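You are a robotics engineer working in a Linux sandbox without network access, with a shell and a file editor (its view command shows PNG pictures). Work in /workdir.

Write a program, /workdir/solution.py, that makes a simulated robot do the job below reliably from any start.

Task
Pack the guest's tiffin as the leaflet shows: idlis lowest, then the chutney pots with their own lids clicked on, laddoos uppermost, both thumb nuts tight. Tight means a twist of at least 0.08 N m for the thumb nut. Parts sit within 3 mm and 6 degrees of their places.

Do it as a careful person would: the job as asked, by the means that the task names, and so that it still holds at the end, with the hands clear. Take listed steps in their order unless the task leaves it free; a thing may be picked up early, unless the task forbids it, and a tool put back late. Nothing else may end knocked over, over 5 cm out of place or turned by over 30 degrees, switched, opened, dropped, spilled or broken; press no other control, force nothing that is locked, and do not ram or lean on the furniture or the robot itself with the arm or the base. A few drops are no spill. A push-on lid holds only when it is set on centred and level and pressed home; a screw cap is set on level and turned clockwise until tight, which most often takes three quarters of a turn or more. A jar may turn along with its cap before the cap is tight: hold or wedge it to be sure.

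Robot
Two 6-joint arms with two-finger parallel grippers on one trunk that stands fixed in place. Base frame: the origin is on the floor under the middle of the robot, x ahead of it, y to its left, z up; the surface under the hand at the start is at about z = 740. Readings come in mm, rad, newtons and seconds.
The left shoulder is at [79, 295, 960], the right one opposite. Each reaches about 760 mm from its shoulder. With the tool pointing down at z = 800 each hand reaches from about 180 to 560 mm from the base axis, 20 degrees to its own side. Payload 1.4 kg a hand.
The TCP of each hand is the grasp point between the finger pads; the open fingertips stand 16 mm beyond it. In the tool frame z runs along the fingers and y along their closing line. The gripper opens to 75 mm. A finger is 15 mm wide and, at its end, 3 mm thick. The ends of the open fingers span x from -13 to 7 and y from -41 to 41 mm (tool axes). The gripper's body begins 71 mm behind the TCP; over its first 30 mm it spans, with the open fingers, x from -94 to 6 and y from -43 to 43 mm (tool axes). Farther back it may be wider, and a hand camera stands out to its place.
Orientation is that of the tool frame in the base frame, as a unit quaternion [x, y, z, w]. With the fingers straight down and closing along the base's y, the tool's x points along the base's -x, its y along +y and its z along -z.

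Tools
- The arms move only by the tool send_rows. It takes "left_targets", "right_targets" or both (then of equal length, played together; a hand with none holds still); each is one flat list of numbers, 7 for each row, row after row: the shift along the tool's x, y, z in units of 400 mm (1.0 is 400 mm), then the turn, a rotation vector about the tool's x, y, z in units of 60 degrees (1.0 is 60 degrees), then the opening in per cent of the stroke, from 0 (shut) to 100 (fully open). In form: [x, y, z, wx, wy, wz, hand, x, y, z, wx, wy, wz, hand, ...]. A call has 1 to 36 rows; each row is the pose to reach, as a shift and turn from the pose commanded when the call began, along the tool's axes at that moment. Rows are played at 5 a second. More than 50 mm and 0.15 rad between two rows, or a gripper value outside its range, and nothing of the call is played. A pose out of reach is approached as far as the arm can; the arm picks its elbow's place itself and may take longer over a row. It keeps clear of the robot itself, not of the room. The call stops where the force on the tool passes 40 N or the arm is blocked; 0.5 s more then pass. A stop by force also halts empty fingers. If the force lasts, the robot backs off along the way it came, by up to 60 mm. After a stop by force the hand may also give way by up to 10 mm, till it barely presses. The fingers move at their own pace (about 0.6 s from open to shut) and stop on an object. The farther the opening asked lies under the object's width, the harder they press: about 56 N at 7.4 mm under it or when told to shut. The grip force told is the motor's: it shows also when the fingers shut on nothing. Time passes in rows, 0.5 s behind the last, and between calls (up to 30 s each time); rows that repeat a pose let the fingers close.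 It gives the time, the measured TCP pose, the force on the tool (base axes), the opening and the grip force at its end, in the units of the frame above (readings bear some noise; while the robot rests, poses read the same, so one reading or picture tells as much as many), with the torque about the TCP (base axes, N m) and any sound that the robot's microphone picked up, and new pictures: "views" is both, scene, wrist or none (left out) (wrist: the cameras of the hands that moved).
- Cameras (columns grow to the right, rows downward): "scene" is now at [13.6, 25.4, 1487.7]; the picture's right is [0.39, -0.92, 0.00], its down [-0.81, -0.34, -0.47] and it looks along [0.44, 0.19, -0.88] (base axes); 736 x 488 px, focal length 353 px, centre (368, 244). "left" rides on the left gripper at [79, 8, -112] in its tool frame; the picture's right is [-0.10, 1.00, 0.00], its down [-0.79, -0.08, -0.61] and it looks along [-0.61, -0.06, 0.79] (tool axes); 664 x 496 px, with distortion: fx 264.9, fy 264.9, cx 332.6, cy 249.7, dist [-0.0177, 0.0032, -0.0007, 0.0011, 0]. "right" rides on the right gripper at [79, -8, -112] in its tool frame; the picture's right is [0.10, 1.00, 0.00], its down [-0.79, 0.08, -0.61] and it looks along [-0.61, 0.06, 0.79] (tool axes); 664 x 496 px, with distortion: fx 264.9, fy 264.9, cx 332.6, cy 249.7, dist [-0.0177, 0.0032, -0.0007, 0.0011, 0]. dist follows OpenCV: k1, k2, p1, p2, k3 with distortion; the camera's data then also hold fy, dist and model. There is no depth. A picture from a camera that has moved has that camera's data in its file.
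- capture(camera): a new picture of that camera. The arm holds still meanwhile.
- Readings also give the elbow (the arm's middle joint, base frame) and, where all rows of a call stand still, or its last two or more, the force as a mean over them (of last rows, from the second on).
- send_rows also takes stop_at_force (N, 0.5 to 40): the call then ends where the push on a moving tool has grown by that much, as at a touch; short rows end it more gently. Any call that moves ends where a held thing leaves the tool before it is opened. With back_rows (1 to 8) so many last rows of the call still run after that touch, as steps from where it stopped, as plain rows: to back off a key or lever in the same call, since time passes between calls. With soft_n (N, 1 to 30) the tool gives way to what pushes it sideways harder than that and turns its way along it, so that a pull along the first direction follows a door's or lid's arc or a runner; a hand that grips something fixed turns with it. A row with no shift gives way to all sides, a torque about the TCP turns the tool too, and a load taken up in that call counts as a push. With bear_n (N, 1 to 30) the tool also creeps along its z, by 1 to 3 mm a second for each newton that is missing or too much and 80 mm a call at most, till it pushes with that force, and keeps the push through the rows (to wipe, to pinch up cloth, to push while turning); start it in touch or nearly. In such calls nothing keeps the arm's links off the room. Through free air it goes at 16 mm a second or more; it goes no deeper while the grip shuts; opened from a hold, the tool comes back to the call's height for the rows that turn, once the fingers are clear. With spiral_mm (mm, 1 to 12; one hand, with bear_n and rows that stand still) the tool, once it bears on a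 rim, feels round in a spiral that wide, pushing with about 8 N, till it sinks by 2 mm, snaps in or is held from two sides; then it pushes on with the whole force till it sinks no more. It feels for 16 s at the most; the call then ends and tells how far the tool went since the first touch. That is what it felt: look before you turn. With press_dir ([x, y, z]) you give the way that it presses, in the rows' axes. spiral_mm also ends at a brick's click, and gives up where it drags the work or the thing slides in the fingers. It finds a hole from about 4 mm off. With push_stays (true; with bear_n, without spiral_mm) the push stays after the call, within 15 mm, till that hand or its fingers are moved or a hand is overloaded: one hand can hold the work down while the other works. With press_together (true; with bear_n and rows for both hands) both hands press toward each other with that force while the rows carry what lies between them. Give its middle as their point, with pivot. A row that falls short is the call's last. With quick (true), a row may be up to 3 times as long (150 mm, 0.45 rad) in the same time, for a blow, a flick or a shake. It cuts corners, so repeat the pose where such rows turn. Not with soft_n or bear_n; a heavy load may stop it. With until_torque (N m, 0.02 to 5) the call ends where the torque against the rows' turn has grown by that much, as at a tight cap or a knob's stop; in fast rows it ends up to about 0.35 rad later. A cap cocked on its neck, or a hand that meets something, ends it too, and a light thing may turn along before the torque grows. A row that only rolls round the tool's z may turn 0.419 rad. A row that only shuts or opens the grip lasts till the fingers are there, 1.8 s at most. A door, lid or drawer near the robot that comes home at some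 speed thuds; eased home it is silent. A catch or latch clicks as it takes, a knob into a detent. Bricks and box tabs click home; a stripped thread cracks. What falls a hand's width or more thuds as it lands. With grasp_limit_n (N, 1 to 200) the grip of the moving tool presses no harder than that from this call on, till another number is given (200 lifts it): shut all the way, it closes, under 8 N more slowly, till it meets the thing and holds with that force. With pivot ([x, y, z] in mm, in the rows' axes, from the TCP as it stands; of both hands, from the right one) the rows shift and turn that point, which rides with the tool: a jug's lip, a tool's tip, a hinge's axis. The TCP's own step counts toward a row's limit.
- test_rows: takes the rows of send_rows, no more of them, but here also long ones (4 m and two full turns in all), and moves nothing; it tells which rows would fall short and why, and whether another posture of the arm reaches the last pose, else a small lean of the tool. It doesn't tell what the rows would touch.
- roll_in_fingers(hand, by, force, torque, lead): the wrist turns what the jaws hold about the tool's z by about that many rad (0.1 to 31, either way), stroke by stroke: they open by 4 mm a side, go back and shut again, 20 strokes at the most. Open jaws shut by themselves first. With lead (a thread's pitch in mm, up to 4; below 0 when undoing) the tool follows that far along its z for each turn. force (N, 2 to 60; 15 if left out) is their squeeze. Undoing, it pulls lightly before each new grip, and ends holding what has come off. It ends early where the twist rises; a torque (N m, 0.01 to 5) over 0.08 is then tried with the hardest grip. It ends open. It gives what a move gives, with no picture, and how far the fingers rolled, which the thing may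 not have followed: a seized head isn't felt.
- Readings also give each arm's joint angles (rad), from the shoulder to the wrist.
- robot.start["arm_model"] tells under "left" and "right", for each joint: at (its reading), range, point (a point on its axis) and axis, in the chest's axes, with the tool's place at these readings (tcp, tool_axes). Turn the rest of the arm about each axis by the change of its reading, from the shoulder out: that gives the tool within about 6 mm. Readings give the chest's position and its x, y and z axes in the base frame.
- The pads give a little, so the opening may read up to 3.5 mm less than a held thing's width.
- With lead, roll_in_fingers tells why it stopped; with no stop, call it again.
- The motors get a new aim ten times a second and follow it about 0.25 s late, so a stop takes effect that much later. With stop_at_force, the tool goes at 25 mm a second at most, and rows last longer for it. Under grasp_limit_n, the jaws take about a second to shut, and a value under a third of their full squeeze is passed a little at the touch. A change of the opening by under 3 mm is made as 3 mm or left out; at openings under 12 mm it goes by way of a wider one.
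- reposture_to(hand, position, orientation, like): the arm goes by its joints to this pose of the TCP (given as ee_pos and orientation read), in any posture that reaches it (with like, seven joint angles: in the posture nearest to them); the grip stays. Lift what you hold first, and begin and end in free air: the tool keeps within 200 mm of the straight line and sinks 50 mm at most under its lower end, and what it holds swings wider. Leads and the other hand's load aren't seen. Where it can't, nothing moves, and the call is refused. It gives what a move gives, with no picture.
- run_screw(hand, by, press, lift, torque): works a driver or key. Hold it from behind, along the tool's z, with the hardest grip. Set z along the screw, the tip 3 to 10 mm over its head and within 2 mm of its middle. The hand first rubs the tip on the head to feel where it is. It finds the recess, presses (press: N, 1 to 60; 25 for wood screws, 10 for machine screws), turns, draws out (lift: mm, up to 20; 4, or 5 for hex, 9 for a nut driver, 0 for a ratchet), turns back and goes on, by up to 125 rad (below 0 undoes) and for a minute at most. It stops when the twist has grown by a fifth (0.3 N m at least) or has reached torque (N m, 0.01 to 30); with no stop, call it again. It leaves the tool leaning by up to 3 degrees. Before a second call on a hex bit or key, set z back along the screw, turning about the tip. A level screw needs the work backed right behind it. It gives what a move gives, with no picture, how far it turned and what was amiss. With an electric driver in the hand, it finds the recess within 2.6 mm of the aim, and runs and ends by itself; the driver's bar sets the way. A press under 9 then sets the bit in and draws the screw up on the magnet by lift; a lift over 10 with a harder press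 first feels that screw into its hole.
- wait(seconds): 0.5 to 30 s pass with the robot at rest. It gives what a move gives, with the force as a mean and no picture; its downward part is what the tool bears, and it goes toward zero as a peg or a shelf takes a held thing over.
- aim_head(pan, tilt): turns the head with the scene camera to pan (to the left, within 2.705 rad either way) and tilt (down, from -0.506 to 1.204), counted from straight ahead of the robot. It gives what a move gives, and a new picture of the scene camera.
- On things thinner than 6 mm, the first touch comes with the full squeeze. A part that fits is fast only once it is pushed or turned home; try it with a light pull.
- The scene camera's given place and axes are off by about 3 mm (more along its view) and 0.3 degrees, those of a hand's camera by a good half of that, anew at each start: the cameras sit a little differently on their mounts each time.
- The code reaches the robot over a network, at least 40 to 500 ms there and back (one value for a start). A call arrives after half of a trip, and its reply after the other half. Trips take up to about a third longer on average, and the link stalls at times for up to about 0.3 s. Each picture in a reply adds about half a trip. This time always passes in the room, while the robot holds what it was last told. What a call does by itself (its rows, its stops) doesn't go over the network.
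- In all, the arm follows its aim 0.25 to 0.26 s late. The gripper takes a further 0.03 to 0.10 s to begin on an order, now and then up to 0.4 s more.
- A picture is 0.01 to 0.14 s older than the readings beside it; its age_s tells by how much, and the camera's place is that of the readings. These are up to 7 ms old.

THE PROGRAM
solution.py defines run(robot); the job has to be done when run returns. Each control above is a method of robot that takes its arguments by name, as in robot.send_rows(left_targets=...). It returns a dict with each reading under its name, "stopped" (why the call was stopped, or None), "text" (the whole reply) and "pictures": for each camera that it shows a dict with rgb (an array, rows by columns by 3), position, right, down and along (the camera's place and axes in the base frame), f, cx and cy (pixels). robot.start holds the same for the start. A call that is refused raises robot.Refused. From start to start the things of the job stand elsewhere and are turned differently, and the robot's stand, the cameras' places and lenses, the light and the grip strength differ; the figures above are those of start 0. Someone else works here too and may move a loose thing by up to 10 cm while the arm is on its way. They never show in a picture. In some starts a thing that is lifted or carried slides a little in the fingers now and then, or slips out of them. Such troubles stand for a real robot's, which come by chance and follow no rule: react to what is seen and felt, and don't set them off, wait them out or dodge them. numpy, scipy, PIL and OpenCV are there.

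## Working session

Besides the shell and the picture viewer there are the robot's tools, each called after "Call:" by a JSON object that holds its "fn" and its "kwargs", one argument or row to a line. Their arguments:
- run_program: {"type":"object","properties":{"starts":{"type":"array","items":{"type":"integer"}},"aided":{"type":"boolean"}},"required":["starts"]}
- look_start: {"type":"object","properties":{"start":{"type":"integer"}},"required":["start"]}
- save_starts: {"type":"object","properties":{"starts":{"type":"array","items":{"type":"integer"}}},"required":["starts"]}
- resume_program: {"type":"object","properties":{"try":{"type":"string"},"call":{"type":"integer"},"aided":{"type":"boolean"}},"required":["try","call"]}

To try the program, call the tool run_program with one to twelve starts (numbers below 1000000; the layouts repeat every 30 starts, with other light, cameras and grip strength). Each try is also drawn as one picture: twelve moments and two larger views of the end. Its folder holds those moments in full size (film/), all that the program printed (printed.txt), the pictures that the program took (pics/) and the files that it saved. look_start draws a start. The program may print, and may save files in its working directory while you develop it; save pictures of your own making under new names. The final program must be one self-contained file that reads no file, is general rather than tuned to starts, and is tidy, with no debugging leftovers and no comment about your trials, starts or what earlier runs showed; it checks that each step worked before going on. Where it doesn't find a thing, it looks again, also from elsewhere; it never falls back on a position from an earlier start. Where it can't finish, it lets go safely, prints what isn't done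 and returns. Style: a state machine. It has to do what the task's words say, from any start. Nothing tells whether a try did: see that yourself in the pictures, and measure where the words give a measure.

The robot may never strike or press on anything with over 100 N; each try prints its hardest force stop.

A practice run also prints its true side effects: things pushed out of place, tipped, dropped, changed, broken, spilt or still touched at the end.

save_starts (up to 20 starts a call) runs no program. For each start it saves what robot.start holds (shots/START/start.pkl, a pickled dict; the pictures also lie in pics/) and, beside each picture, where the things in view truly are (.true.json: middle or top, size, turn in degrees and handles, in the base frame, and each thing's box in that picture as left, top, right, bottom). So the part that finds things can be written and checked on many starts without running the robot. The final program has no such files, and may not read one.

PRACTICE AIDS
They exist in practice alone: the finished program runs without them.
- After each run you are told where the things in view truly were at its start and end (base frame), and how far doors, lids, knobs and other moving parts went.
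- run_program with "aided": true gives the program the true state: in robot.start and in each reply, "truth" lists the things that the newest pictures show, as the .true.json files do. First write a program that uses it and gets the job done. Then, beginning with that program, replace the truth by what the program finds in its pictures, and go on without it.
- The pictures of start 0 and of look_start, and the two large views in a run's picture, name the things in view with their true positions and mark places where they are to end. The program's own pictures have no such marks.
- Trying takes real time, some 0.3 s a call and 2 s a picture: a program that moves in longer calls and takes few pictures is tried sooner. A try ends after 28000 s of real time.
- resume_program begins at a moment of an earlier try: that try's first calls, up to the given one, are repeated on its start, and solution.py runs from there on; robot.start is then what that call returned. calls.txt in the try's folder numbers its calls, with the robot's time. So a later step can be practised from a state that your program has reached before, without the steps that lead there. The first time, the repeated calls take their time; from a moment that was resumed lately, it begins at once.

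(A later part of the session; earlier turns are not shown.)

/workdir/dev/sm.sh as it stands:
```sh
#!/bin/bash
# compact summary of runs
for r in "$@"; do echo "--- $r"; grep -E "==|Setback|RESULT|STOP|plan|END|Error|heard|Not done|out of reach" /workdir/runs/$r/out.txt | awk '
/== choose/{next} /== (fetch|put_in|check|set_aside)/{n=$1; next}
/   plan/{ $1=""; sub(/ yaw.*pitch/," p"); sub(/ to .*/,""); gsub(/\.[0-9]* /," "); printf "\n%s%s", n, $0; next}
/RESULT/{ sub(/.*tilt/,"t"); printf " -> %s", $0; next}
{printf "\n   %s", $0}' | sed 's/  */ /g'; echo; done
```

Call:
{"fn": "run_program", "kwargs": {
  "starts": [50,44,49,52,30,37,31,40,53,56,59,33],
  "aided": true
}}

```text
start 50: the program ran to its end; ended at 1833 s after 755 calls; force stops 0; side effects: none; picture: runs/026_start50/film.png
truly, at the start (base frame, mm): tiffin frame middle [474.0, 154.0, 823.0], turned -90.0 degrees; tiffin tin middle [305.0, 310.0, 763.0], turned -95.0 degrees; tiffin tin middle [439.0, 479.0, 763.0], turned 5.0 degrees; tiffin tin middle [561.0, 335.0, 763.0], turned -5.0 degrees; tiffin lid middle [769.0, 407.0, 752.0], turned 177.0 degrees; tiffin handle middle [324.0, 107.0, 761.0], turned -176.0 degrees; small idli middle [567.0, -104.0, 754.0], turned -96.0 degrees; small idli middle [559.0, -184.0, 754.0], turned -96.0 degrees; small idli middle [551.0, -263.0, 754.0], turned -96.0 degrees; laddoo middle [494.0, -78.0, 759.0], turned -96.0 degrees; laddoo middle [487.0, -143.0, 759.0], turned -96.0 degrees; laddoo middle [480.0, -208.0, 759.0], turned -96.0 degrees; laddoo middle [473.0, -272.0, 759.0], turned -96.0 degrees; green chutney pot middle [301.0, -80.0, 754.0], turned -17.0 degrees; red chutney pot middle [318.0, -275.0, 754.0],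 turned -153.0 degrees; thumb nut middle [377.0, 194.0, 746.0], turned -95.0 degrees
truly, at the end (base frame, mm): tiffin frame middle [312.0, -33.0, 823.0], turned -89.0 degrees; tiffin tin middle [312.0, -34.0, 808.0], turned 92.0 degrees; tiffin tin middle [313.0, -33.0, 848.0], turned -90.0 degrees; tiffin tin middle [312.0, -33.0, 768.0], turned -89.0 degrees; tiffin lid middle [312.0, -34.0, 877.0], turned 90.0 degrees; tiffin handle middle [313.0, -33.0, 911.0], turned 91.0 degrees; small idli middle [567.0, -104.0, 754.0], turned -96.0 degrees; small idli middle [559.0, -184.0, 754.0], turned -96.0 degrees; small idli middle [551.0, -263.0, 754.0], turned -96.0 degrees; laddoo middle [494.0, -78.0, 759.0], turned -96.0 degrees; laddoo middle [487.0, -143.0, 759.0], turned -96.0 degrees; laddoo middle [480.0, -208.0, 759.0], turned -96.0 degrees; laddoo middle [473.0, -272.0, 759.0], turned -96.0 degrees; green chutney pot middle [459.0, 0.0, 754.0], turned 43.0 degrees; red chutney pot middle [318.0, -275.0, 754.0], turned -153.0 degrees; thumb nut middle [311.0, 31.0, 901.0], turned 36.0 degrees

start 44: the program ran to its end; ended at 1298 s after 606 calls; force stops 0; side effects: none; picture: runs/026_start44/film.png
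truly, at the start (base frame, mm): tiffin frame middle [460.0, 140.0, 823.0], turned -92.0 degrees; tiffin tin middle [336.0, 353.0, 763.0], turned -94.0 degrees; tiffin tin middle [396.0, 567.0, 763.0], turned 108.0 degrees; tiffin tin middle [556.0, 326.0, 763.0], turned -65.0 degrees; tiffin lid middle [739.0, 407.0, 752.0], turned 138.0 degrees; tiffin handle middle [296.0, 142.0, 761.0], turned 113.0 degrees; small idli middle [565.0, -71.0, 754.0], turned -82.0 degrees; small idli middle [575.0, -150.0, 754.0], turned -82.0 degrees; small idli middle [586.0, -229.0, 754.0], turned -82.0 degrees; laddoo middle [487.0, -63.0, 759.0], turned -82.0 degrees; laddoo middle [496.0, -127.0, 759.0], turned -82.0 degrees; laddoo middle [504.0, -192.0, 759.0], turned -82.0 degrees; laddoo middle [513.0, -256.0, 759.0], turned -82.0 degrees; green chutney pot middle [582.0, 153.0, 754.0], turned -136.0 degrees; red chutney pot middle [447.0, -384.0, 754.0], turned -130.0 degrees; thumb nut middle [549.0, 65.0, 746.0], turned -46.0 degrees
truly, at the end (base frame, mm): tiffin frame middle [339.0, -37.0, 823.0], turned -107.0 degrees; tiffin tin middle [339.0, -39.0, 768.0], turned 74.0 degrees; tiffin tin middle [339.0, -38.0, 808.0], turned -107.0 degrees; tiffin tin middle [339.0, -39.0, 848.0], turned -107.0 degrees; tiffin lid middle [338.0, -38.0, 877.0], turned 73.0 degrees; tiffin handle middle [338.0, -37.0, 911.0], turned 73.0 degrees; small idli middle [565.0, -71.0, 754.0], turned -82.0 degrees; small idli middle [575.0, -150.0, 754.0], turned -82.0 degrees; small idli middle [586.0, -229.0, 754.0], turned -82.0 degrees; laddoo middle [487.0, -63.0, 759.0], turned -82.0 degrees; laddoo middle [496.0, -127.0, 759.0], turned -82.0 degrees; laddoo middle [504.0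, -192.0, 759.0], turned -82.0 degrees; laddoo middle [513.0, -256.0, 759.0], turned -82.0 degrees; green chutney pot middle [582.0, 153.0, 754.0], turned -136.0 degrees; red chutney pot middle [447.0, -384.0, 754.0], turned -130.0 degrees; thumb nut middle [320.0, -99.0, 901.0], turned -102.0 degrees

start 49: the program ran to its end; ended at 505 s after 217 calls; force stops 0; side effects: none; picture: runs/026_start49/film.png
truly, at the start (base frame, mm): tiffin frame middle [460.0, 124.0, 823.0], turned 119.0 degrees; tiffin tin middle [250.0, 328.0, 763.0], turned -86.0 degrees; tiffin tin middle [254.0, 520.0, 763.0], turned -2.0 degrees; tiffin tin middle [420.0, 345.0, 763.0], turned 76.0 degrees; tiffin lid middle [458.0, 552.0, 752.0], turned 3.0 degrees; tiffin handle middle [193.0, 135.0, 761.0], turned -83.0 degrees; small idli middle [510.0, -97.0, 754.0], turned -100.0 degrees; small idli middle [497.0, -176.0, 754.0], turned -100.0 degrees; small idli middle [483.0, -255.0, 754.0], turned -100.0 degrees; laddoo middle [438.0, -67.0, 759.0], turned -100.0 degrees; laddoo middle [427.0, -131.0, 759.0], turned -100.0 degrees; laddoo middle [416.0, -195.0, 759.0], turned -100.0 degrees; laddoo middle [405.0, -259.0, 759.0], turned -100.0 degrees; green chutney pot middle [277.0, 204.0, 754.0], turned -91.0 degrees; red chutney pot middle [260.0, 73.0, 754.0], turned 32.0 degrees; thumb nut middle [269.0, -208.0, 746.0], turned 30.0 degrees
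truly, at the end (base frame, mm): tiffin frame middle [315.0, -40.0, 823.0], turned 90.0 degrees; tiffin tin middle [316.0, -40.0, 848.0], turned 90.0 degrees; tiffin tin middle [315.0, -39.0, 808.0], turned 90.0 degrees; tiffin tin middle [315.0, -39.0, 768.0], turned 89.0 degrees; tiffin lid middle [316.0, -40.0, 877.0], turned -90.0 degrees; tiffin handle middle [193.0, 135.0, 761.0], turned -83.0 degrees; laddoo middle [402.0, -117.0, 759.0], turned -87.0 degrees; laddoo middle [405.0, -182.0, 759.0], turned -87.0 degrees; laddoo middle [408.0, -247.0, 759.0], turned -87.0 degrees; laddoo middle [410.0, -312.0, 759.0], turned -87.0 degrees; green chutney pot middle [277.0, 204.0, 754.0], turned -91.0 degrees; red chutney pot middle [260.0, 73.0, 754.0], turned 32.0 degrees; thumb nut middle [269.0, -208.0, 746.0], turned 30.0 degrees; thumb nut middle [332.0, 104.0, 746.0], turned -37.0 degrees; green pot lid middle [221.0, -318.0, 745.0], turned 137.0 degrees; red pot lid middle [186.0, -126.0, 745.0], turned -5.0 degrees

start 52: the program ran to its end; ended at 1996 s after 864 calls; force stops 0; side effects: none; picture: runs/026_start52/film.png
truly, at the start (base frame, mm): tiffin frame middle [487.0, 2.0, 823.0], turned 85.0 degrees; tiffin tin middle [339.0, 171.0, 763.0], turned -95.0 degrees; tiffin tin middle [361.0, 344.0, 763.0], turned 89.0 degrees; tiffin tin middle [537.0, 213.0, 763.0], turned -80.0 degrees; tiffin lid middle [588.0, 413.0, 752.0], turned -162.0 degrees; tiffin handle middle [606.0, -33.0, 761.0], turned 93.0 degrees; small idli middle [551.0, -205.0, 754.0], turned -99.0 degrees; small idli middle [539.0, -284.0, 754.0], turned -99.0 degrees; small idli middle [526.0, -363.0, 754.0], turned -99.0 degrees; laddoo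 middle [479.0, -176.0, 759.0], turned -99.0 degrees; laddoo middle [469.0, -240.0, 759.0], turned -99.0 degrees; laddoo middle [459.0, -304.0, 759.0], turned -99.0 degrees; laddoo middle [448.0, -368.0, 759.0], turned -99.0 degrees; green chutney pot middle [696.0, -196.0, 754.0], turned -68.0 degrees; red chutney pot middle [295.0, -241.0, 754.0], turned -105.0 degrees; thumb nut middle [373.0, -15.0, 746.0], turned -105.0 degrees
truly, at the end (base frame, mm): tiffin frame middle [306.0, -43.0, 823.0], turned 81.0 degrees; tiffin tin middle [306.0, -44.0, 768.0], turned -99.0 degrees; tiffin tin middle [306.0, -44.0, 808.0], turned -98.0 degrees; tiffin tin middle [306.0, -44.0, 848.0], turned -98.0 degrees; tiffin lid middle [305.0, -44.0, 877.0], turned 81.0 degrees; tiffin handle middle [306.0, -43.0, 911.0], turned 81.0 degrees; small idli middle [551.0, -205.0, 754.0], turned -99.0 degrees; small idli middle [539.0, -284.0, 754.0], turned -99.0 degrees; small idli middle [526.0, -363.0, 754.0], turned -99.0 degrees; laddoo middle [479.0, -176.0, 759.0], turned -99.0 degrees; laddoo middle [469.0, -240.0, 759.0], turned -99.0 degrees; laddoo middle [459.0, -304.0, 759.0], turned -99.0 degrees; laddoo middle [448.0, -368.0, 759.0], turned -99.0 degrees; green chutney pot middle [696.0, -196.0, 754.0], turned -68.0 degrees; red chutney pot middle [295.0, -241.0, 754.0], turned -105.0 degrees; thumb nut middle [316.0, 20.0, 901.0], turned -175.0 degrees

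start 30: the program ran to its end; ended at 1419 s after 553 calls; force stops 0; side effects: none; picture: runs/026_start30/film.png
truly, at the start (base frame, mm): tiffin frame middle [457.0, 213.0, 823.0], turned -178.0 degrees; tiffin tin middle [296.0, 358.0, 763.0], turned -86.0 degrees; tiffin tin middle [390.0, 548.0, 763.0], turned 75.0 degrees; tiffin tin middle [445.0, 365.0, 763.0], turned -90.0 degrees; tiffin lid middle [611.0, 510.0, 752.0], turned 160.0 degrees; tiffin handle middle [317.0, 153.0, 761.0], turned -98.0 degrees; small idli middle [516.0, -49.0, 754.0], turned -89.0 degrees; small idli middle [518.0, -129.0, 754.0], turned -89.0 degrees; small idli middle [520.0, -209.0, 754.0], turned -89.0 degrees; laddoo middle [440.0, -33.0, 759.0], turned -89.0 degrees; laddoo middle [441.0, -98.0, 759.0], turned -89.0 degrees; laddoo middle [443.0, -163.0, 759.0], turned -89.0 degrees; laddoo middle [445.0, -228.0, 759.0], turned -89.0 degrees; green chutney pot middle [292.0, -209.0, 754.0], turned 111.0 degrees; red chutney pot middle [284.0, -137.0, 754.0], turned -10.0 degrees; thumb nut middle [356.0, -89.0, 746.0], turned 149.0 degrees
truly, at the end (base frame, mm): tiffin frame middle [341.0, 45.0, 823.0], turned 75.0 degrees; tiffin tin middle [342.0, 45.0, 848.0], turned -105.0 degrees; tiffin tin middle [342.0, 44.0, 808.0], turned -105.0 degrees; tiffin tin middle [341.0, 44.0, 768.0], turned -106.0 degrees; tiffin lid middle [342.0, 46.0, 877.0], turned 75.0 degrees; tiffin handle middle [341.0, 45.0, 911.0], turned -105.0 degrees; small idli middle [516.0, -49.0, 754.0], turned -89.0 degrees; small idli middle [518.0, -129.0, 754.0], turned -89.0 degrees; small idli middle [520.0, -209.0, 754.0], turned -89.0 degrees; laddoo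 middle [440.0, -33.0, 759.0], turned -89.0 degrees; laddoo middle [441.0, -98.0, 759.0], turned -89.0 degrees; laddoo middle [443.0, -163.0, 759.0], turned -89.0 degrees; laddoo middle [445.0, -228.0, 759.0], turned -89.0 degrees; green chutney pot middle [292.0, -209.0, 754.0], turned 111.0 degrees; red chutney pot middle [284.0, -137.0, 754.0], turned -10.0 degrees; thumb nut middle [324.0, -16.0, 901.0], turned 53.0 degrees

start 37: the program ran to its end; ended at 1156 s after 632 calls; force stops 0; side effects: none; picture: runs/026_start37/film.png
truly, at the start (base frame, mm): tiffin frame middle [468.0, 173.0, 823.0], turned 58.0 degrees; tiffin tin middle [384.0, 380.0, 763.0], turned -55.0 degrees; tiffin tin middle [390.0, 647.0, 763.0], turned 105.0 degrees; tiffin tin middle [563.0, 360.0, 763.0], turned -83.0 degrees; tiffin lid middle [627.0, 562.0, 752.0], turned -103.0 degrees; tiffin handle middle [322.0, 125.0, 761.0], turned 83.0 degrees; small idli middle [630.0, 5.0, 754.0], turned -91.0 degrees; small idli middle [628.0, -75.0, 754.0], turned -91.0 degrees; small idli middle [627.0, -155.0, 754.0], turned -91.0 degrees; laddoo middle [554.0, 25.0, 759.0], turned -91.0 degrees; laddoo middle [553.0, -40.0, 759.0], turned -91.0 degrees; laddoo middle [551.0, -105.0, 759.0], turned -91.0 degrees; laddoo middle [550.0, -170.0, 759.0], turned -91.0 degrees; green chutney pot middle [337.0, -149.0, 754.0], turned 2.0 degrees; red chutney pot middle [501.0, -270.0, 754.0], turned 146.0 degrees; thumb nut middle [435.0, -138.0, 746.0], turned -56.0 degrees
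truly, at the end (base frame, mm): tiffin frame middle [368.0, -9.0, 823.0], turned 73.0 degrees; tiffin tin middle [369.0, -9.0, 768.0], turned -107.0 degrees; tiffin tin middle [368.0, -10.0, 808.0], turned -107.0 degrees; tiffin tin middle [368.0, -10.0, 848.0], turned -107.0 degrees; tiffin lid middle [369.0, -10.0, 877.0], turned 73.0 degrees; tiffin handle middle [367.0, -11.0, 912.0], turned 72.0 degrees; small idli middle [630.0, 5.0, 754.0], turned -91.0 degrees; small idli middle [628.0, -75.0, 754.0], turned -91.0 degrees; small idli middle [627.0, -155.0, 754.0], turned -91.0 degrees; laddoo middle [554.0, 25.0, 759.0], turned -91.0 degrees; laddoo middle [553.0, -40.0, 759.0], turned -91.0 degrees; laddoo middle [551.0, -105.0, 759.0], turned -91.0 degrees; laddoo middle [550.0, -170.0, 759.0], turned -91.0 degrees; green chutney pot middle [337.0, -149.0, 754.0], turned 2.0 degrees; red chutney pot middle [501.0, -270.0, 754.0], turned 146.0 degrees; thumb nut middle [349.0, -70.0, 896.0], turned -90.0 degrees

start 31: the program ran to its end; ended at 1192 s after 525 calls; force stops 0; side effects: none; picture: runs/026_start31/film.png
truly, at the start (base frame, mm): tiffin frame middle [508.0, 150.0, 823.0], turned -151.0 degrees; tiffin tin middle [342.0, 396.0, 763.0], turned -93.0 degrees; tiffin tin middle [412.0, 663.0, 763.0], turned -169.0 degrees; tiffin tin middle [552.0, 339.0, 763.0], turned 46.0 degrees; tiffin lid middle [603.0, 578.0, 752.0], turned -38.0 degrees; tiffin handle middle [339.0, 220.0, 761.0], turned -93.0 degrees; small idli middle [620.0, -8.0, 754.0], turned -87.0 degrees; small idli middle [624.0, -88.0, 754.0], turned -87.0 degrees; small idli middle [628.0, -168.0, 754.0], turned -87.0 degrees; laddoo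 middle [543.0, 6.0, 759.0], turned -87.0 degrees; laddoo middle [546.0, -59.0, 759.0], turned -87.0 degrees; laddoo middle [549.0, -124.0, 759.0], turned -87.0 degrees; laddoo middle [552.0, -188.0, 759.0], turned -87.0 degrees; green chutney pot middle [396.0, -97.0, 754.0], turned -135.0 degrees; red chutney pot middle [266.0, -143.0, 754.0], turned -39.0 degrees; thumb nut middle [334.0, 74.0, 746.0], turned -64.0 degrees
truly, at the end (base frame, mm): tiffin frame middle [340.0, -3.0, 823.0], turned -105.0 degrees; tiffin tin middle [339.0, -3.0, 768.0], turned -105.0 degrees; tiffin tin middle [339.0, -4.0, 808.0], turned 74.0 degrees; tiffin tin middle [340.0, -3.0, 848.0], turned -105.0 degrees; tiffin lid middle [603.0, 578.0, 752.0], turned -38.0 degrees; tiffin handle middle [339.0, 220.0, 761.0], turned -93.0 degrees; laddoo middle [354.0, -28.0, 844.0], turned -124.0 degrees; laddoo middle [364.0, 9.0, 844.0], turned -19.0 degrees; laddoo middle [316.0, -17.0, 844.0], turned 51.0 degrees; laddoo middle [327.0, 19.0, 844.0], turned -41.0 degrees; green chutney pot middle [396.0, -97.0, 754.0], turned -135.0 degrees; red chutney pot middle [266.0, -143.0, 754.0], turned -39.0 degrees; thumb nut middle [342.0, -166.0, 746.0], turned -65.0 degrees; thumb nut middle [284.0, 105.0, 746.0], turned 175.0 degrees; green pot lid middle [449.0, -181.0, 745.0], turned 64.0 degrees; red pot lid middle [311.0, -241.0, 745.0], turned 93.0 degrees

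start 40: the program ran to its end; ended at 776 s after 416 calls; force stops 0; side effects: none; picture: runs/026_start40/film.png
truly, at the start (base frame, mm): tiffin frame middle [527.0, 169.0, 823.0], turned -141.0 degrees; tiffin tin middle [352.0, 371.0, 763.0], turned -92.0 degrees; tiffin tin middle [403.0, 605.0, 763.0], turned -121.0 degrees; tiffin tin middle [498.0, 354.0, 763.0], turned -85.0 degrees; tiffin lid middle [666.0, 570.0, 752.0], turned 63.0 degrees; tiffin handle middle [400.0, 127.0, 761.0], turned -91.0 degrees; small idli middle [577.0, -9.0, 754.0], turned -90.0 degrees; small idli middle [577.0, -89.0, 754.0], turned -90.0 degrees; small idli middle [578.0, -169.0, 754.0], turned -90.0 degrees; laddoo middle [501.0, 8.0, 759.0], turned -90.0 degrees; laddoo middle [501.0, -57.0, 759.0], turned -90.0 degrees; laddoo middle [501.0, -122.0, 759.0], turned -90.0 degrees; laddoo middle [502.0, -187.0, 759.0], turned -90.0 degrees; green chutney pot middle [335.0, -40.0, 754.0], turned -119.0 degrees; red chutney pot middle [357.0, -107.0, 754.0], turned -17.0 degrees; thumb nut middle [388.0, -269.0, 746.0], turned 12.0 degrees
truly, at the end (base frame, mm): tiffin frame middle [319.0, -62.0, 823.0], turned 89.0 degrees; tiffin tin middle [352.0, 371.0, 763.0], turned -92.0 degrees; tiffin tin middle [537.0, 177.0, 763.0], turned -135.0 degrees; tiffin tin middle [319.0, -63.0, 768.0], turned -91.0 degrees; tiffin lid middle [666.0, 570.0, 752.0], turned 63.0 degrees; tiffin handle middle [400.0, 127.0, 761.0], turned -91.0 degrees; small idli middle [577.0, -89.0, 754.0], turned -90.0 degrees; small idli middle [332.0, -85.0, 759.0], turned -76.0 degrees; laddoo middle [501.0, 8.0, 759.0], turned -90.0 degrees; laddoo middle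 [501.0, -57.0, 759.0], turned -90.0 degrees; laddoo middle [501.0, -122.0, 759.0], turned -90.0 degrees; laddoo middle [502.0, -187.0, 759.0], turned -90.0 degrees; green chutney pot middle [310.0, 178.0, 754.0], turned -119.0 degrees; red chutney pot middle [311.0, -240.0, 754.0], turned -17.0 degrees; thumb nut middle [388.0, -269.0, 746.0], turned 12.0 degrees; thumb nut middle [396.0, -1.0, 746.0], turned 149.0 degrees

start 53: the program ran to its end; ended at 1131 s after 476 calls; force stops 0; side effects: none; picture: runs/026_start53/film.png
truly, at the start (base frame, mm): tiffin frame middle [552.0, 132.0, 823.0], turned 117.0 degrees; tiffin tin middle [324.0, 296.0, 763.0], turned -88.0 degrees; tiffin tin middle [421.0, 536.0, 763.0], turned -106.0 degrees; tiffin tin middle [529.0, 324.0, 763.0], turned -96.0 degrees; tiffin lid middle [707.0, 456.0, 752.0], turned -121.0 degrees; tiffin handle middle [301.0, 129.0, 761.0], turned 61.0 degrees; small idli middle [558.0, -122.0, 754.0], turned -90.0 degrees; small idli middle [558.0, -202.0, 754.0], turned -90.0 degrees; small idli middle [557.0, -282.0, 754.0], turned -90.0 degrees; laddoo middle [482.0, -104.0, 759.0], turned -90.0 degrees; laddoo middle [482.0, -169.0, 759.0], turned -90.0 degrees; laddoo middle [482.0, -234.0, 759.0], turned -90.0 degrees; laddoo middle [481.0, -299.0, 759.0], turned -90.0 degrees; green chutney pot middle [386.0, -22.0, 754.0], turned -16.0 degrees; red chutney pot middle [386.0, -326.0, 754.0], turned 178.0 degrees; thumb nut middle [275.0, -268.0, 746.0], turned 81.0 degrees
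truly, at the end (base frame, mm): tiffin frame middle [309.0, 10.0, 823.0], turned 90.0 degrees; tiffin tin middle [309.0, 10.0, 768.0], turned -90.0 degrees; tiffin tin middle [309.0, 10.0, 808.0], turned 90.0 degrees; tiffin tin middle [309.0, 11.0, 848.0], turned 90.0 degrees; tiffin lid middle [707.0, 456.0, 752.0], turned -121.0 degrees; tiffin handle middle [401.0, 208.0, 761.0], turned -135.0 degrees; laddoo middle [290.0, -10.0, 844.0], turned 18.0 degrees; laddoo middle [328.0, -10.0, 844.0], turned 115.0 degrees; laddoo middle [284.0, 32.0, 844.0], turned -74.0 degrees; laddoo middle [327.0, 30.0, 844.0], turned -96.0 degrees; green chutney pot middle [489.0, -1.0, 754.0], turned -67.0 degrees; red chutney pot middle [386.0, -326.0, 754.0], turned 178.0 degrees; thumb nut middle [275.0, -268.0, 746.0], turned 81.0 degrees; thumb nut middle [359.0, -97.0, 746.0], turned -20.0 degrees; green pot lid middle [370.0, -251.0, 745.0], turned 64.0 degrees; red pot lid middle [397.0, -182.0, 745.0], turned 171.0 degrees

start 56: the program ran to its end; ended at 1075 s after 513 calls; force stops 0; side effects: none; picture: runs/026_start56/film.png
truly, at the start (base frame, mm): tiffin frame middle [503.0, 164.0, 823.0], turned -7.0 degrees; tiffin tin middle [334.0, 451.0, 763.0], turned -13.0 degrees; tiffin tin middle [398.0, 631.0, 763.0], turned -177.0 degrees; tiffin tin middle [565.0, 325.0, 763.0], turned -102.0 degrees; tiffin lid middle [658.0, 544.0, 752.0], turned -52.0 degrees; tiffin handle middle [323.0, 135.0, 761.0], turned 76.0 degrees; small idli middle [562.0, -25.0, 754.0], turned -90.0 degrees; small idli middle [562.0, -105.0, 754.0], turned -90.0 degrees; small idli middle [562.0, -185.0, 754.0], turned -90.0 degrees; laddoo middle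 [486.0, -7.0, 759.0], turned -90.0 degrees; laddoo middle [486.0, -72.0, 759.0], turned -90.0 degrees; laddoo middle [486.0, -137.0, 759.0], turned -90.0 degrees; laddoo middle [486.0, -202.0, 759.0], turned -90.0 degrees; green chutney pot middle [345.0, -133.0, 754.0], turned -152.0 degrees; red chutney pot middle [312.0, -200.0, 754.0], turned 131.0 degrees; thumb nut middle [520.0, 66.0, 746.0], turned -92.0 degrees
truly, at the end (base frame, mm): tiffin frame middle [319.0, 12.0, 823.0], turned -90.0 degrees; tiffin tin middle [319.0, 12.0, 808.0], turned -91.0 degrees; tiffin tin middle [318.0, 13.0, 768.0], turned 90.0 degrees; tiffin tin middle [319.0, 12.0, 848.0], turned 89.0 degrees; tiffin lid middle [658.0, 544.0, 752.0], turned -52.0 degrees; tiffin handle middle [309.0, 241.0, 761.0], turned 90.0 degrees; laddoo middle [337.0, 29.0, 844.0], turned -69.0 degrees; laddoo middle [299.0, -7.0, 844.0], turned -9.0 degrees; laddoo middle [300.0, 29.0, 844.0], turned -80.0 degrees; laddoo middle [336.0, -8.0, 844.0], turned 88.0 degrees; green chutney pot middle [345.0, -133.0, 754.0], turned -152.0 degrees; red chutney pot middle [312.0, -200.0, 754.0], turned 131.0 degrees; thumb nut middle [520.0, 66.0, 746.0], turned -92.0 degrees; thumb nut middle [387.0, 135.0, 746.0], turned 124.0 degrees; green pot lid middle [400.0, -320.0, 745.0], turned -88.0 degrees; red pot lid middle [414.0, -104.0, 745.0], turned -130.0 degrees

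start 59: the program ran to its end; ended at 882 s after 459 calls; force stops 0; side effects: none; picture: runs/026_start59/film.png
truly, at the start (base frame, mm): tiffin frame middle [488.0, 124.0, 823.0], turned -88.0 degrees; tiffin tin middle [321.0, 328.0, 763.0], turned -89.0 degrees; tiffin tin middle [366.0, 563.0, 763.0], turned 47.0 degrees; tiffin tin middle [500.0, 350.0, 763.0], turned 117.0 degrees; tiffin lid middle [687.0, 490.0, 752.0], turned -151.0 degrees; tiffin handle middle [311.0, 150.0, 761.0], turned 167.0 degrees; small idli middle [569.0, -57.0, 754.0], turned -89.0 degrees; small idli middle [570.0, -137.0, 754.0], turned -89.0 degrees; small idli middle [572.0, -217.0, 754.0], turned -89.0 degrees; laddoo middle [493.0, -41.0, 759.0], turned -89.0 degrees; laddoo middle [494.0, -106.0, 759.0], turned -89.0 degrees; laddoo middle [495.0, -171.0, 759.0], turned -89.0 degrees; laddoo middle [496.0, -236.0, 759.0], turned -89.0 degrees; green chutney pot middle [315.0, 59.0, 754.0], turned 61.0 degrees; red chutney pot middle [554.0, -339.0, 754.0], turned -70.0 degrees; thumb nut middle [308.0, -117.0, 746.0], turned 124.0 degrees
truly, at the end (base frame, mm): tiffin frame middle [319.0, 11.0, 823.0], turned -91.0 degrees; tiffin tin middle [320.0, 11.0, 808.0], turned -91.0 degrees; tiffin tin middle [319.0, 10.0, 848.0], turned -91.0 degrees; tiffin tin middle [319.0, 11.0, 768.0], turned 89.0 degrees; tiffin lid middle [320.0, 10.0, 877.0], turned 89.0 degrees; tiffin handle middle [311.0, 150.0, 761.0], turned 167.0 degrees; laddoo middle [496.0, -236.0, 759.0], turned -89.0 degrees; thumb nut middle [308.0, -117.0, 746.0], turned 124.0 degrees; snack platter middle [533.0, -138.0, 744.0], turned -89.0 degrees

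start 33: the program ran to its end; ended at 899 s after 487 calls; force stops 0; side effects: none; picture: runs/026_start33/film.png
truly, at the start (base frame, mm): tiffin frame middle [435.0, 156.0, 823.0], turned -81.0 degrees; tiffin tin middle [345.0, 352.0, 763.0], turned -79.0 degrees; tiffin tin middle [306.0, 572.0, 763.0], turned 40.0 degrees; tiffin tin middle [518.0, 402.0, 763.0], turned 0.0 degrees; tiffin lid middle [619.0, 566.0, 752.0], turned 96.0 degrees; tiffin handle middle [269.0, 218.0, 761.0], turned -2.0 degrees; small idli middle [550.0, -59.0, 754.0], turned -100.0 degrees; small idli middle [536.0, -137.0, 754.0], turned -100.0 degrees; small idli middle [521.0, -216.0, 754.0], turned -100.0 degrees; laddoo middle [478.0, -27.0, 759.0], turned -100.0 degrees; laddoo middle [467.0, -91.0, 759.0], turned -100.0 degrees; laddoo middle [455.0, -155.0, 759.0], turned -100.0 degrees; laddoo middle [443.0, -219.0, 759.0], turned -100.0 degrees; green chutney pot middle [262.0, -243.0, 754.0], turned 68.0 degrees; red chutney pot middle [302.0, -160.0, 754.0], turned 97.0 degrees; thumb nut middle [279.0, -25.0, 746.0], turned 30.0 degrees
truly, at the end (base frame, mm): tiffin frame middle [311.0, -12.0, 823.0], turned -91.0 degrees; tiffin tin middle [311.0, -13.0, 768.0], turned -91.0 degrees; tiffin tin middle [312.0, -12.0, 808.0], turned -92.0 degrees; tiffin tin middle [312.0, -12.0, 848.0], turned -91.0 degrees; tiffin lid middle [312.0, -11.0, 877.0], turned 89.0 degrees; tiffin handle middle [269.0, 218.0, 761.0], turned -2.0 degrees; laddoo middle [443.0, -219.0, 759.0], turned -100.0 degrees; thumb nut middle [311.0, 148.0, 746.0], turned 30.0 degrees; snack platter middle [499.0, -131.0, 744.0], turned -100.0 degrees
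```

```bash
cd /workdir && dev/sm.sh 026_start{50,44,49,52,30,37} | cut -c1-200
```

```text
--- 026_start50

 #0 == survey step 0 frame
 left green pot [302 -79 740 ] p 24
#36 left frame [474 155 739.9] p 8
#66 left tin [562 337 739.9] p 16 -> t 0.4 off [0.1 0.6 0.2]
#112 left tin [439 482 739.9] p 16
 Setback: the tin is not to be seen
 #120 == recover step 2 tin
 #123 == search step 2 tin
#116 left tin [305 312 740.4] p 16 -> t 0.3 off [-0.6 0.5 0.8]
#161 left tin [366 443 739.8] p 16 -> t 0.1 off [0.4 0.1 0.6]
#242 left lid [771 410 740.1] p 45
 #246 == drag step 4 lid
#242 left lid [761 401 740.3] p 39
 #256 == drag step 4 lid
#242 left lid [708 372 740.3] p 45 -> t 0.2 off [-0.2 -0.2 2.1]
#298 left handle [324 107 740.1] p 8 -> t 0.5 off [1.4 0.2 0.1]
#335 left thumb nut [377 195 740 ] p 0 -> t 3.4 off [ 1.2 0.2 -0.8]
#358 left thumb nut [513 38 740 ] p 16 -> t 0.7 off [ 0.6 0.5 -0.6]
 #393 == tighten step 6 thumb nut
 #563 STOP stopped in row 14 (right hand): the torque grew by the amount asked; the commanded pose is now the measured one
 #565 == tighten step 7 thumb nut
 #658 STOP stopped in row 10 (right hand): the torque grew by the amount asked; the commanded pose is now the measured one
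 #664 STOP stopped in row 3 (right hand): the torque grew by the amount asked; the commanded pose is now the measured one
 #671 STOP stopped in row 3 (right hand): the torque grew by the amount asked; the commanded pose is now the measured one
 #678 STOP stopped in row 3 (right hand): the torque grew by the amount asked; the commanded pose is now the measured one
 #684 STOP stopped in row 16 (right hand): the torque grew by the amount asked; the commanded pose is now the measured one
 #691 STOP stopped in row 3 (right hand): the torque grew by the amount asked; the commanded pose is now the measured one
 #697 STOP stopped in row 3 (right hand): the torque grew by the amount asked; the commanded pose is now the measured one
 #704 STOP stopped in row 3 (right hand): the torque grew by the amount asked; the commanded pose is now the measured one
 #711 STOP stopped in row 3 (right hand): the torque grew by the amount asked; the commanded pose is now the measured one
 #717 STOP stopped in row 3 (right hand): the torque grew by the amount asked; the commanded pose is now the measured one
 #723 STOP stopped in row 3 (right hand): the torque grew by the amount asked; the commanded pose is now the measured one
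 #729 STOP stopped in row 3 (right hand): the torque grew by the amount asked; the commanded pose is now the measured one
 #735 STOP stopped in row 3 (right hand): the torque grew by the amount asked; the commanded pose is now the measured one
 #741 STOP stopped in row 3 (right hand): the torque grew by the amount asked; the commanded pose is now the measured one
 #747 STOP stopped in row 3 (right hand): the torque grew by the amount asked; the commanded pose is now the measured one
 #753 STOP stopped in row 3 (right hand): the torque grew by the amount asked; the commanded pose is now the measured one
 Setback: the nut does not get tight
 END clock 1832.9 cpu 118 real 4114
--- 026_start44

 #0 == survey step 0 frame
 left thumb nut [296 -78 740.1] p 32
#41 left frame [462 138 740 ] p 8
#77 left tin [398 567 739.7] p 16
 Setback: the tin is not to be seen
 #84 == recover step 1 tin
 #87 == search step 1 tin
#81 left tin [338 353 740.5] p 16 -> t 0.4 off [-0.6 -0.2 0.4]
#128 left tin [431 518 740 ] p 16 -> t 0.5 off [-1.1 -0.1 -0.1]
#165 left tin [559 326 739.4] p 16 -> t 0.1 off [-0.3 -1.1 0.5]
#205 left lid [743 406 740.3] p 39
 #209 == drag step 4 lid
#205 left lid [699 378 740.3] p 45
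#233 left lid [420 178 740.5] p 16 -> t 0.2 off [ 0.3 -0.4 2. ]
#284 left handle [297 141 740.3] p 16 -> t 1.1 off [1.3 0.6 1.5]
#321 left thumb nut [490 -0 739.9] p 16 -> t 0.7 off [-0.2 0. -0.2]
#362 left thumb nut [550 62 739.7] p 24 -> t 0.9 off [-0. -0. -0.9]
 #407 == tighten step 6 thumb nut
 #515 STOP stopped in row 20 (left hand): the torque grew by the amount asked; the commanded pose is now the measured one
 #517 == tighten step 7 thumb nut
 #598 STOP stopped in row 20 (right hand): the torque grew by the amount asked; the commanded pose is now the measured one
 #603 STOP stopped in row 21 (right hand): the torque grew by the amount asked; the commanded pose is now the measured one
 #605 == finish step 99 None
 END clock 1298.3 cpu 101 real 2762
--- 026_start49

 #0 == survey step 0 frame
 left frame [460 123 739.7] p 0
#43 left tin [420 345 739.9] p 16 -> t 0.4 off [-0.2 0.6 0. ]
#77 left tin [253 522 739.8] p 16 -> t 0.3 off [1. 0.4 0.2]
#123 left tin [248 329 740.3] p 16 -> t 0.4 off [-0.5 -0.2 0.2]
#167 left lid [458 554 740 ] p 0 -> t 0.4 off [-0.6 -0.5 2.1]
 Setback: neither hand can take the handle
 #210 == recover step 5 handle
 Setback: neither hand can take the handle
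 #213 == recover step 5 handle
 Setback: neither hand can take the handle
 #215 == recover step 5 handle
 Setback: neither hand can take the handle
 END clock 504.2 cpu 51 real 978
--- 026_start52

 #0 == survey step 0 frame
 left thumb nut [375 -14 740.1] p 0
#39 left green pot lid [315 4 739.9] p 0
#59 right red pot lid [345 -98 740 ] p 0
#84 right frame [490 2 739.8] p 16
#118 left tin [341 171 740.4] p 16 -> t 0.6 off [-1.7 -0.3 -0. ]
#161 left tin [363 345 739.9] p 16 -> t 0.1 off [-1.2 -0.8 -0.4]
#203 left tin [540 213 739.5] p 16 -> t 0.4 off [-0.7 -1.2 0.1]
#239 left lid [592 414 740.4] p 24 -> t 0.2 off [ 0.8 -0. 1.9]
#279 right handle [608 -32 739.7] p 24
 #283 == drag step 5 handle
#279 right handle [604 -33 739.7] p 24
 #293 == drag step 5 handle
#279 right handle [596 -37 739.7] p 51 -> t 0.8 off [ 1.3 -0.2 -0.4]
#337 right thumb nut [278 89 740.3] p 16 -> t 1.2 off [ 0.1 0.1 -0.6]
#374 right thumb nut [375 49 740 ] p 0 -> t 2.7 off [-0.7 -0.7 -1.6]
 #414 == tighten step 6 thumb nut
 #608 STOP stopped in row 16 (right hand): the torque grew by the amount asked; the commanded pose is now the measured one
 #610 == tighten step 7 thumb nut
 #816 STOP stopped in row 14 (right hand): the held thing left the tool; the commanded pose is now the measured one
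 #829 STOP stopped in row 14 (right hand): the torque grew by the amount asked; the commanded pose is now the measured one
 Setback: the nut does not get tight
 END clock 1995.8 cpu 127 real 4501
--- 026_start30

 #0 == survey step 0 frame
 right handle [317 155 740 ] p 16
#41 left frame [457 217 739.6] p 0
#75 left tin [294 362 740.3] p 16
 Setback: the tin is not to be seen
 #82 == recover step 1 tin
 #85 == search step 1 tin
#79 left tin [444 369 740 ] p 16 -> t 0.4 off [ 1.3 -0.4 -0. ]
#128 left tin [389 552 740 ] p 16 -> t 0.3 off [ 1.1 0.8 -0.2]
#167 left tin [336 321 739.6] p 16 -> t 0.0 off [0.1 0.7 0.1]
#208 left lid [611 515 740.3] p 32 -> t 0.1 off [-0.3 0.5 1.6]
#246 right handle [ 369 -224 740.1] p 16 -> t 0.3 off [ 0.4 -0.5 -0.6]
#284 right thumb nut [357 -86 740 ] p 0 -> t 4.1 off [ 0.2 0.4 -1.4]
#315 left thumb nut [525 69 739.8] p 0 -> t 3.1 off [-1.5 0.2 -1.7]
 #356 == tighten step 6 thumb nut
 #444 STOP stopped in row 11 (right hand): the torque grew by the amount asked; the commanded pose is now the measured one
 #446 == tighten step 7 thumb nut
 #550 STOP stopped in row 16 (left hand): the torque grew by the amount asked; the commanded pose is now the measured one
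 #552 == finish step 99 None
 END clock 1418.8 cpu 88 real 2887
--- 026_start37

 #0 == survey step 0 frame
 left thumb nut [444 -57 740 ] p 16
#38 left red pot lid [349 -43 740.2] p 32
#65 left frame [470 174 740.2] p 16
#105 left tin [386 382 740.2] p 24 -> t 0.2 off [ 0.5 -0.2 0.2]
#146 left tin [391 650 739.8] p 24 -> t 0.1 off [-0.9 -0.1 0.3]
#182 left tin [566 363 739.5] p 16 -> t 0.1 off [-0.4 -0.7 0. ]
#210 left lid [629 566 740.2] p 45
#226 left lid [461 208 740.5] p 16 -> t 0.2 off [-0.6 -1.3 2.5]
#284 left handle [324 126 740.2] p 32 -> t 0.5 off [ 0.7 1.4 -0.3]
#321 left thumb nut [372 118 740.1] p 16
 Setback: the nut does not go onto its rod
 #400 == recover step 6 thumb nut
#402 left thumb nut [367 316 740 ] p 16 -> t 0.6 off [-1. -0.8 -0.6]
#458 right thumb nut [ 437 -137 740 ] p 0
 Setback: the nut does not go onto its rod
 #536 == recover step 7 thumb nut
#538 right thumb nut [ 340 -359 740 ] p 0
 #558 STOP stopped in row 5 (right hand): the held thing left the tool; the commanded pose is now the measured one
 Setback: the right hand was stopped: stopped in row 5 (right hand): the held thing left the tool; the commanded pose is now the measured one
 #558 == recover step 7 thumb nut
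#557 right thumb nut [ 313 -399 740 ] p 0 -> t 5.5 off [ 1.2 0.1 -6.2]
 #610 == tighten step 6 thumb nut
 Setback: the fingers missed the nut
 END clock 1156.2 cpu 128 real 2720
```

```bash
cd /workdir && dev/sm.sh 026_start{31,40,53,56,59,33} | cut -c1-200
```

```text
--- 026_start31

 #0 == survey step 0 frame
 right thumb nut [334 75 740.1] p 0
#38 right red pot lid [368 10 740.1] p 0
#58 left frame [508 151 739.9] p 8
#89 left tin [341 398 739.9] p 16 -> t 0.2 off [ 0. 0.9 -0.5]
#129 right idli [ 627 -168 744.1] p 32
#146 right idli [ 386 -300 740 ] p 0 -> t 0.4 off [-0.4 -1.6 1.3]
#181 left idli [620 -7 744 ] p 45
#199 right idli [624 -87 744 ] p 45
#221 left idli [340 405 739.9] p 0 -> t 0.8 off [ 2.2 -1.5 1.9]
 #268 == search step 4 idli
#264 left idli [430 257 740 ] p 0 -> t 0.5 off [-0.7 2.1 2.6]
#300 left tin [412 665 739.7] p 16 -> t 0.9 off [-0.9 0.3 -0.3]
#341 left tin [552 340 739.4] p 16 -> t 0.4 off [-0.1 -0.4 -0.1]
#383 right laddoo [ 552 -188 743.8] p 0 -> t 0.7 off [-1.2 -0.6 -0.6]
#425 right laddoo [ 549 -123 743.8] p 0 -> t 0.4 off [-0.5 0.2 -0.1]
#454 left laddoo [543 6 743.8] p 32 -> t 0.2 off [-0.8 -0.3 1. ]
#489 left laddoo [546 -58 743.7] p 32 -> t 0.0 off [-0.3 -0.7 0.6]
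 END clock 1191.6 cpu 138 real 2310
--- 026_start40

 #0 == survey step 0 frame
 left green pot [336 -38 740 ] p 0
#35 right red pot [ 357 -105 740.2] p 0
#58 left frame [527 171 739.7] p 8
#89 left tin [402 610 739.8] p 16
 Setback: the tin does not go onto the rods
 #196 == recover step 1 tin
#198 left tin [497 358 739.6] p 16 -> t 0.2 off [-0.2 -0. -0.4]
#264 right idli [ 578 -166 743.7] p 0 -> t 0.2 off [-0.2 -4.7 5.3]
 Setback: the idli does not sit right
 #307 == recover step 2 idli
#303 right idli [336 -83 754 ] p 0 -> t 0.5 off [-1.1 -0.9 4.1]
 Setback: the idli does not sit right
 #344 == recover step 2 idli
#340 right idli [332 -84 752.6] p 0 -> t 0.2 off [-0.1 -0.6 2.4]
#382 left idli [577 -6 743.7] p 32
#402 left idli [577 -86 743.7] p 45
 Setback: the idli is not to be seen
 END clock 775.8 cpu 98 real 1534
--- 026_start53

 #0 == survey step 0 frame
 left green pot [386 -22 740 ] p 0
#36 left handle [300 129 740.1] p 0
#55 left frame [553 133 739.7] p 16
#85 left tin [323 297 740.5] p 16 -> t 0.3 off [-0.5 0.3 -0.1]
#127 right idli [ 558 -282 744.1] p 0 -> t 0.4 off [-2.1 -1. 2.4]
#157 left idli [ 559 -121 744.1] p 45
#173 left idli [308 418 740 ] p 0 -> t 0.9 off [ 1. -1.2 0.6]
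#219 right idli [ 558 -202 743.9] p 0 -> t 0.9 off [0.2 2.3 2.8]
#254 left tin [419 538 739.8] p 16 -> t 0.0 off [ 0.2 -0.1 0.2]
#297 left tin [528 326 739.5] p 16 -> t 0.4 off [-0.1 0.9 0.6]
#331 right laddoo [ 482 -233 743.9] p 0 -> t 0.3 off [-0.2 0.4 0.7]
#361 right laddoo [ 482 -103 743.9] p 8 -> t 0.0 off [-1.6 0.3 0.1]
#387 right laddoo [ 482 -168 743.9] p 0 -> t 0.4 off [-0.6 -0.2 0.2]
#417 right laddoo [ 481 -298 743.8] p 32
 #441 STOP stopped in row 6 (right hand): the held thing left the tool; the commanded pose is now the measured one
 Setback: something is in the way of the laddoo
 #441 == recover step 10 laddoo
#434 right laddoo [316 22 830.2] p 24 -> t 0.2 off [0.7 0.6 0.9]
 END clock 1130.2 cpu 126 real 2179
--- 026_start56

 #0 == survey step 0 frame
 right red pot lid [287 -14 740.1] p 0
#37 left handle [323 134 740 ] p 0
#57 left frame [504 163 739.8] p 0
#86 left tin [398 634 739.6] p 16 -> t 0.1 off [0.1 0.6 0.1]
#130 right idli [ 563 -186 744.1] p 0 -> t 0.7 off [-1.3 -0.9 2.2]
#168 left idli [563 -25 743.9] p 39
 Setback: the fingers do not get down to the idli
 #184 == recover step 3 idli
#172 left idli [563 -25 743.8] p 39
#203 left idli [398 331 740 ] p 0 -> t 0.8 off [ 2.2 -1.7 1.4]
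#242 right idli [ 563 -106 744 ] p 16 -> t 0.4 off [-0.7 2. 2. ]
#286 left tin [334 451 740.3] p 16 -> t 0.4 off [ 0.1 0.2 -0.1]
#328 left tin [567 325 739.5] p 16 -> t 0.3 off [-0. 0.5 0.3]
#365 right laddoo [ 487 -138 743.9] p 0 -> t 0.0 off [-1.9 -0.8 -0.9]
#403 right laddoo [487 -73 743.9] p 8 -> t 0.2 off [-0.4 0.4 1. ]
#433 right laddoo [ 487 -203 743.9] p 0 -> t 1.3 off [-1.3 0.4 1.4]
#469 right laddoo [487 -8 743.9] p 32 -> t 0.3 off [-0.8 0.3 0. ]
 END clock 1074.6 cpu 134 real 2071
--- 026_start59

 #0 == survey step 0 frame
 right green pot [315 57 740 ] p 0
#40 right red pot lid [357 -10 740.2] p 0
#63 left frame [489 124 739.7] p 8
#92 left tin [501 351 739.5] p 16 -> t 0.4 off [-0.1 0. -0.2]
#132 left tin [321 328 740.5] p 16 -> t 0.3 off [-1.1 -0. -0.2]
#171 right green pot [ 385 -149 740.1] p 0
 Setback: the green pot is not to be seen
 #179 == recover step 3 green pot
 #182 == search step 3 green pot
#175 right green pot [ 413 -231 740 ] p 0 -> t 0.2 off [-0.6 -0.6 0.8]
#212 right red pot [ 554 -340 739.9] p 24
 #227 STOP stopped in row 6 (right hand): the held thing left the tool; the commanded pose is now the measured one
 Setback: the right hand was stopped: stopped in row 6 (right hand): the held thing left the tool; the commanded pose is now the measured one
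 #227 == recover step 4 red pot
#226 right red pot [ 539 -338 740 ] p 24 -> t 0.1 off [-1.7 -1. 0.2]
#264 right green pot lid [ 297 -322 740.2] p 0
 #296 heard: snap -> t 0.4 off [-0.1 0.2 -1. ]
#300 right red pot lid [ 309 -210 740.3] p 0
 #338 heard: snap -> t 0.8 off [-0.9 0.4 -1.6]
#342 left tin [366 565 739.6] p 16 -> t 0.2 off [-1.2 0.9 -0.1]
#386 left lid [688 491 740.5] p 45
#401 left lid [371 403 740.4] p 0 -> t 0.1 off [-0.8 -0.5 2.3]
 END clock 882.1 cpu 88 real 1729
--- 026_start33

 #0 == survey step 0 frame
 left thumb nut [278 -22 740.2] p 0
#35 right green pot lid [320 68 739.9] p 32
 Setback: the green pot lid has moved
 #48 == recover step 0 frame
#44 right red pot lid [222 -40 740.2] p 32
 #55 right hand out of reach, approached as far as the arm can: row 2 (row 2: the arm would meet the robot's body; short by 3.0 mm and 0.0 rad)
 #60 right hand out of reach, approached as far as the arm can: row 2 (row 2: the arm would meet the robot's body; short by 6.0 mm and 0.0 rad)
 #61 right hand out of reach, approached as far as the arm can: row 1 (row 1: the arm would meet the robot's body; short by 3.0 mm and 0.0 rad)
 #62 right hand out of reach, approached as far as the arm can: row 1 (row 1: the arm would meet the robot's body; short by 4.0 mm and 0.0 rad)
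 #64 right hand out of reach, approached as far as the arm can: row 2 (row 2: the arm would meet the robot's body; short by 5.0 mm and 0.0 rad)
 Setback: the fingers do not get down to the red pot lid
 #67 == recover step 0 frame
#51 right red pot lid [222 -40 740.1] p 45
#83 left frame [434 158 739.9] p 0
#120 left tin [345 355 739.9] p 16 -> t 0.2 off [-1.3 0.2 -0.1]
#166 left tin [305 575 740.1] p 16 -> t 0.3 off [-0.7 -0.2 0.2]
#204 right green pot [ 261 -241 740 ] p 0 -> t 0.2 off [-0.1 -1.9 0.3]
#242 right red pot [ 301 -158 740.3] p 24 -> t 0.1 off [-0.6 -2.5 -0.3]
#282 right green pot lid [389 71 740.1] p 0
 #323 heard: snap -> t 0.4 off [-0.1 -0.2 -1.3]
#327 right red pot lid [490 44 739.9] p 24
 #369 heard: snap -> t 0.2 off [-2.2 0.4 -0.4]
#373 left tin [517 403 739.2] p 16 -> t 0.2 off [-0.9 0.6 0.4]
#409 left lid [619 571 740.5] p 45
#426 right lid [ 311 -242 740.2] p 0 -> t 0.6 off [ 0.1 -0.1 1.7]
 END clock 899.4 cpu 86 real 1830
```

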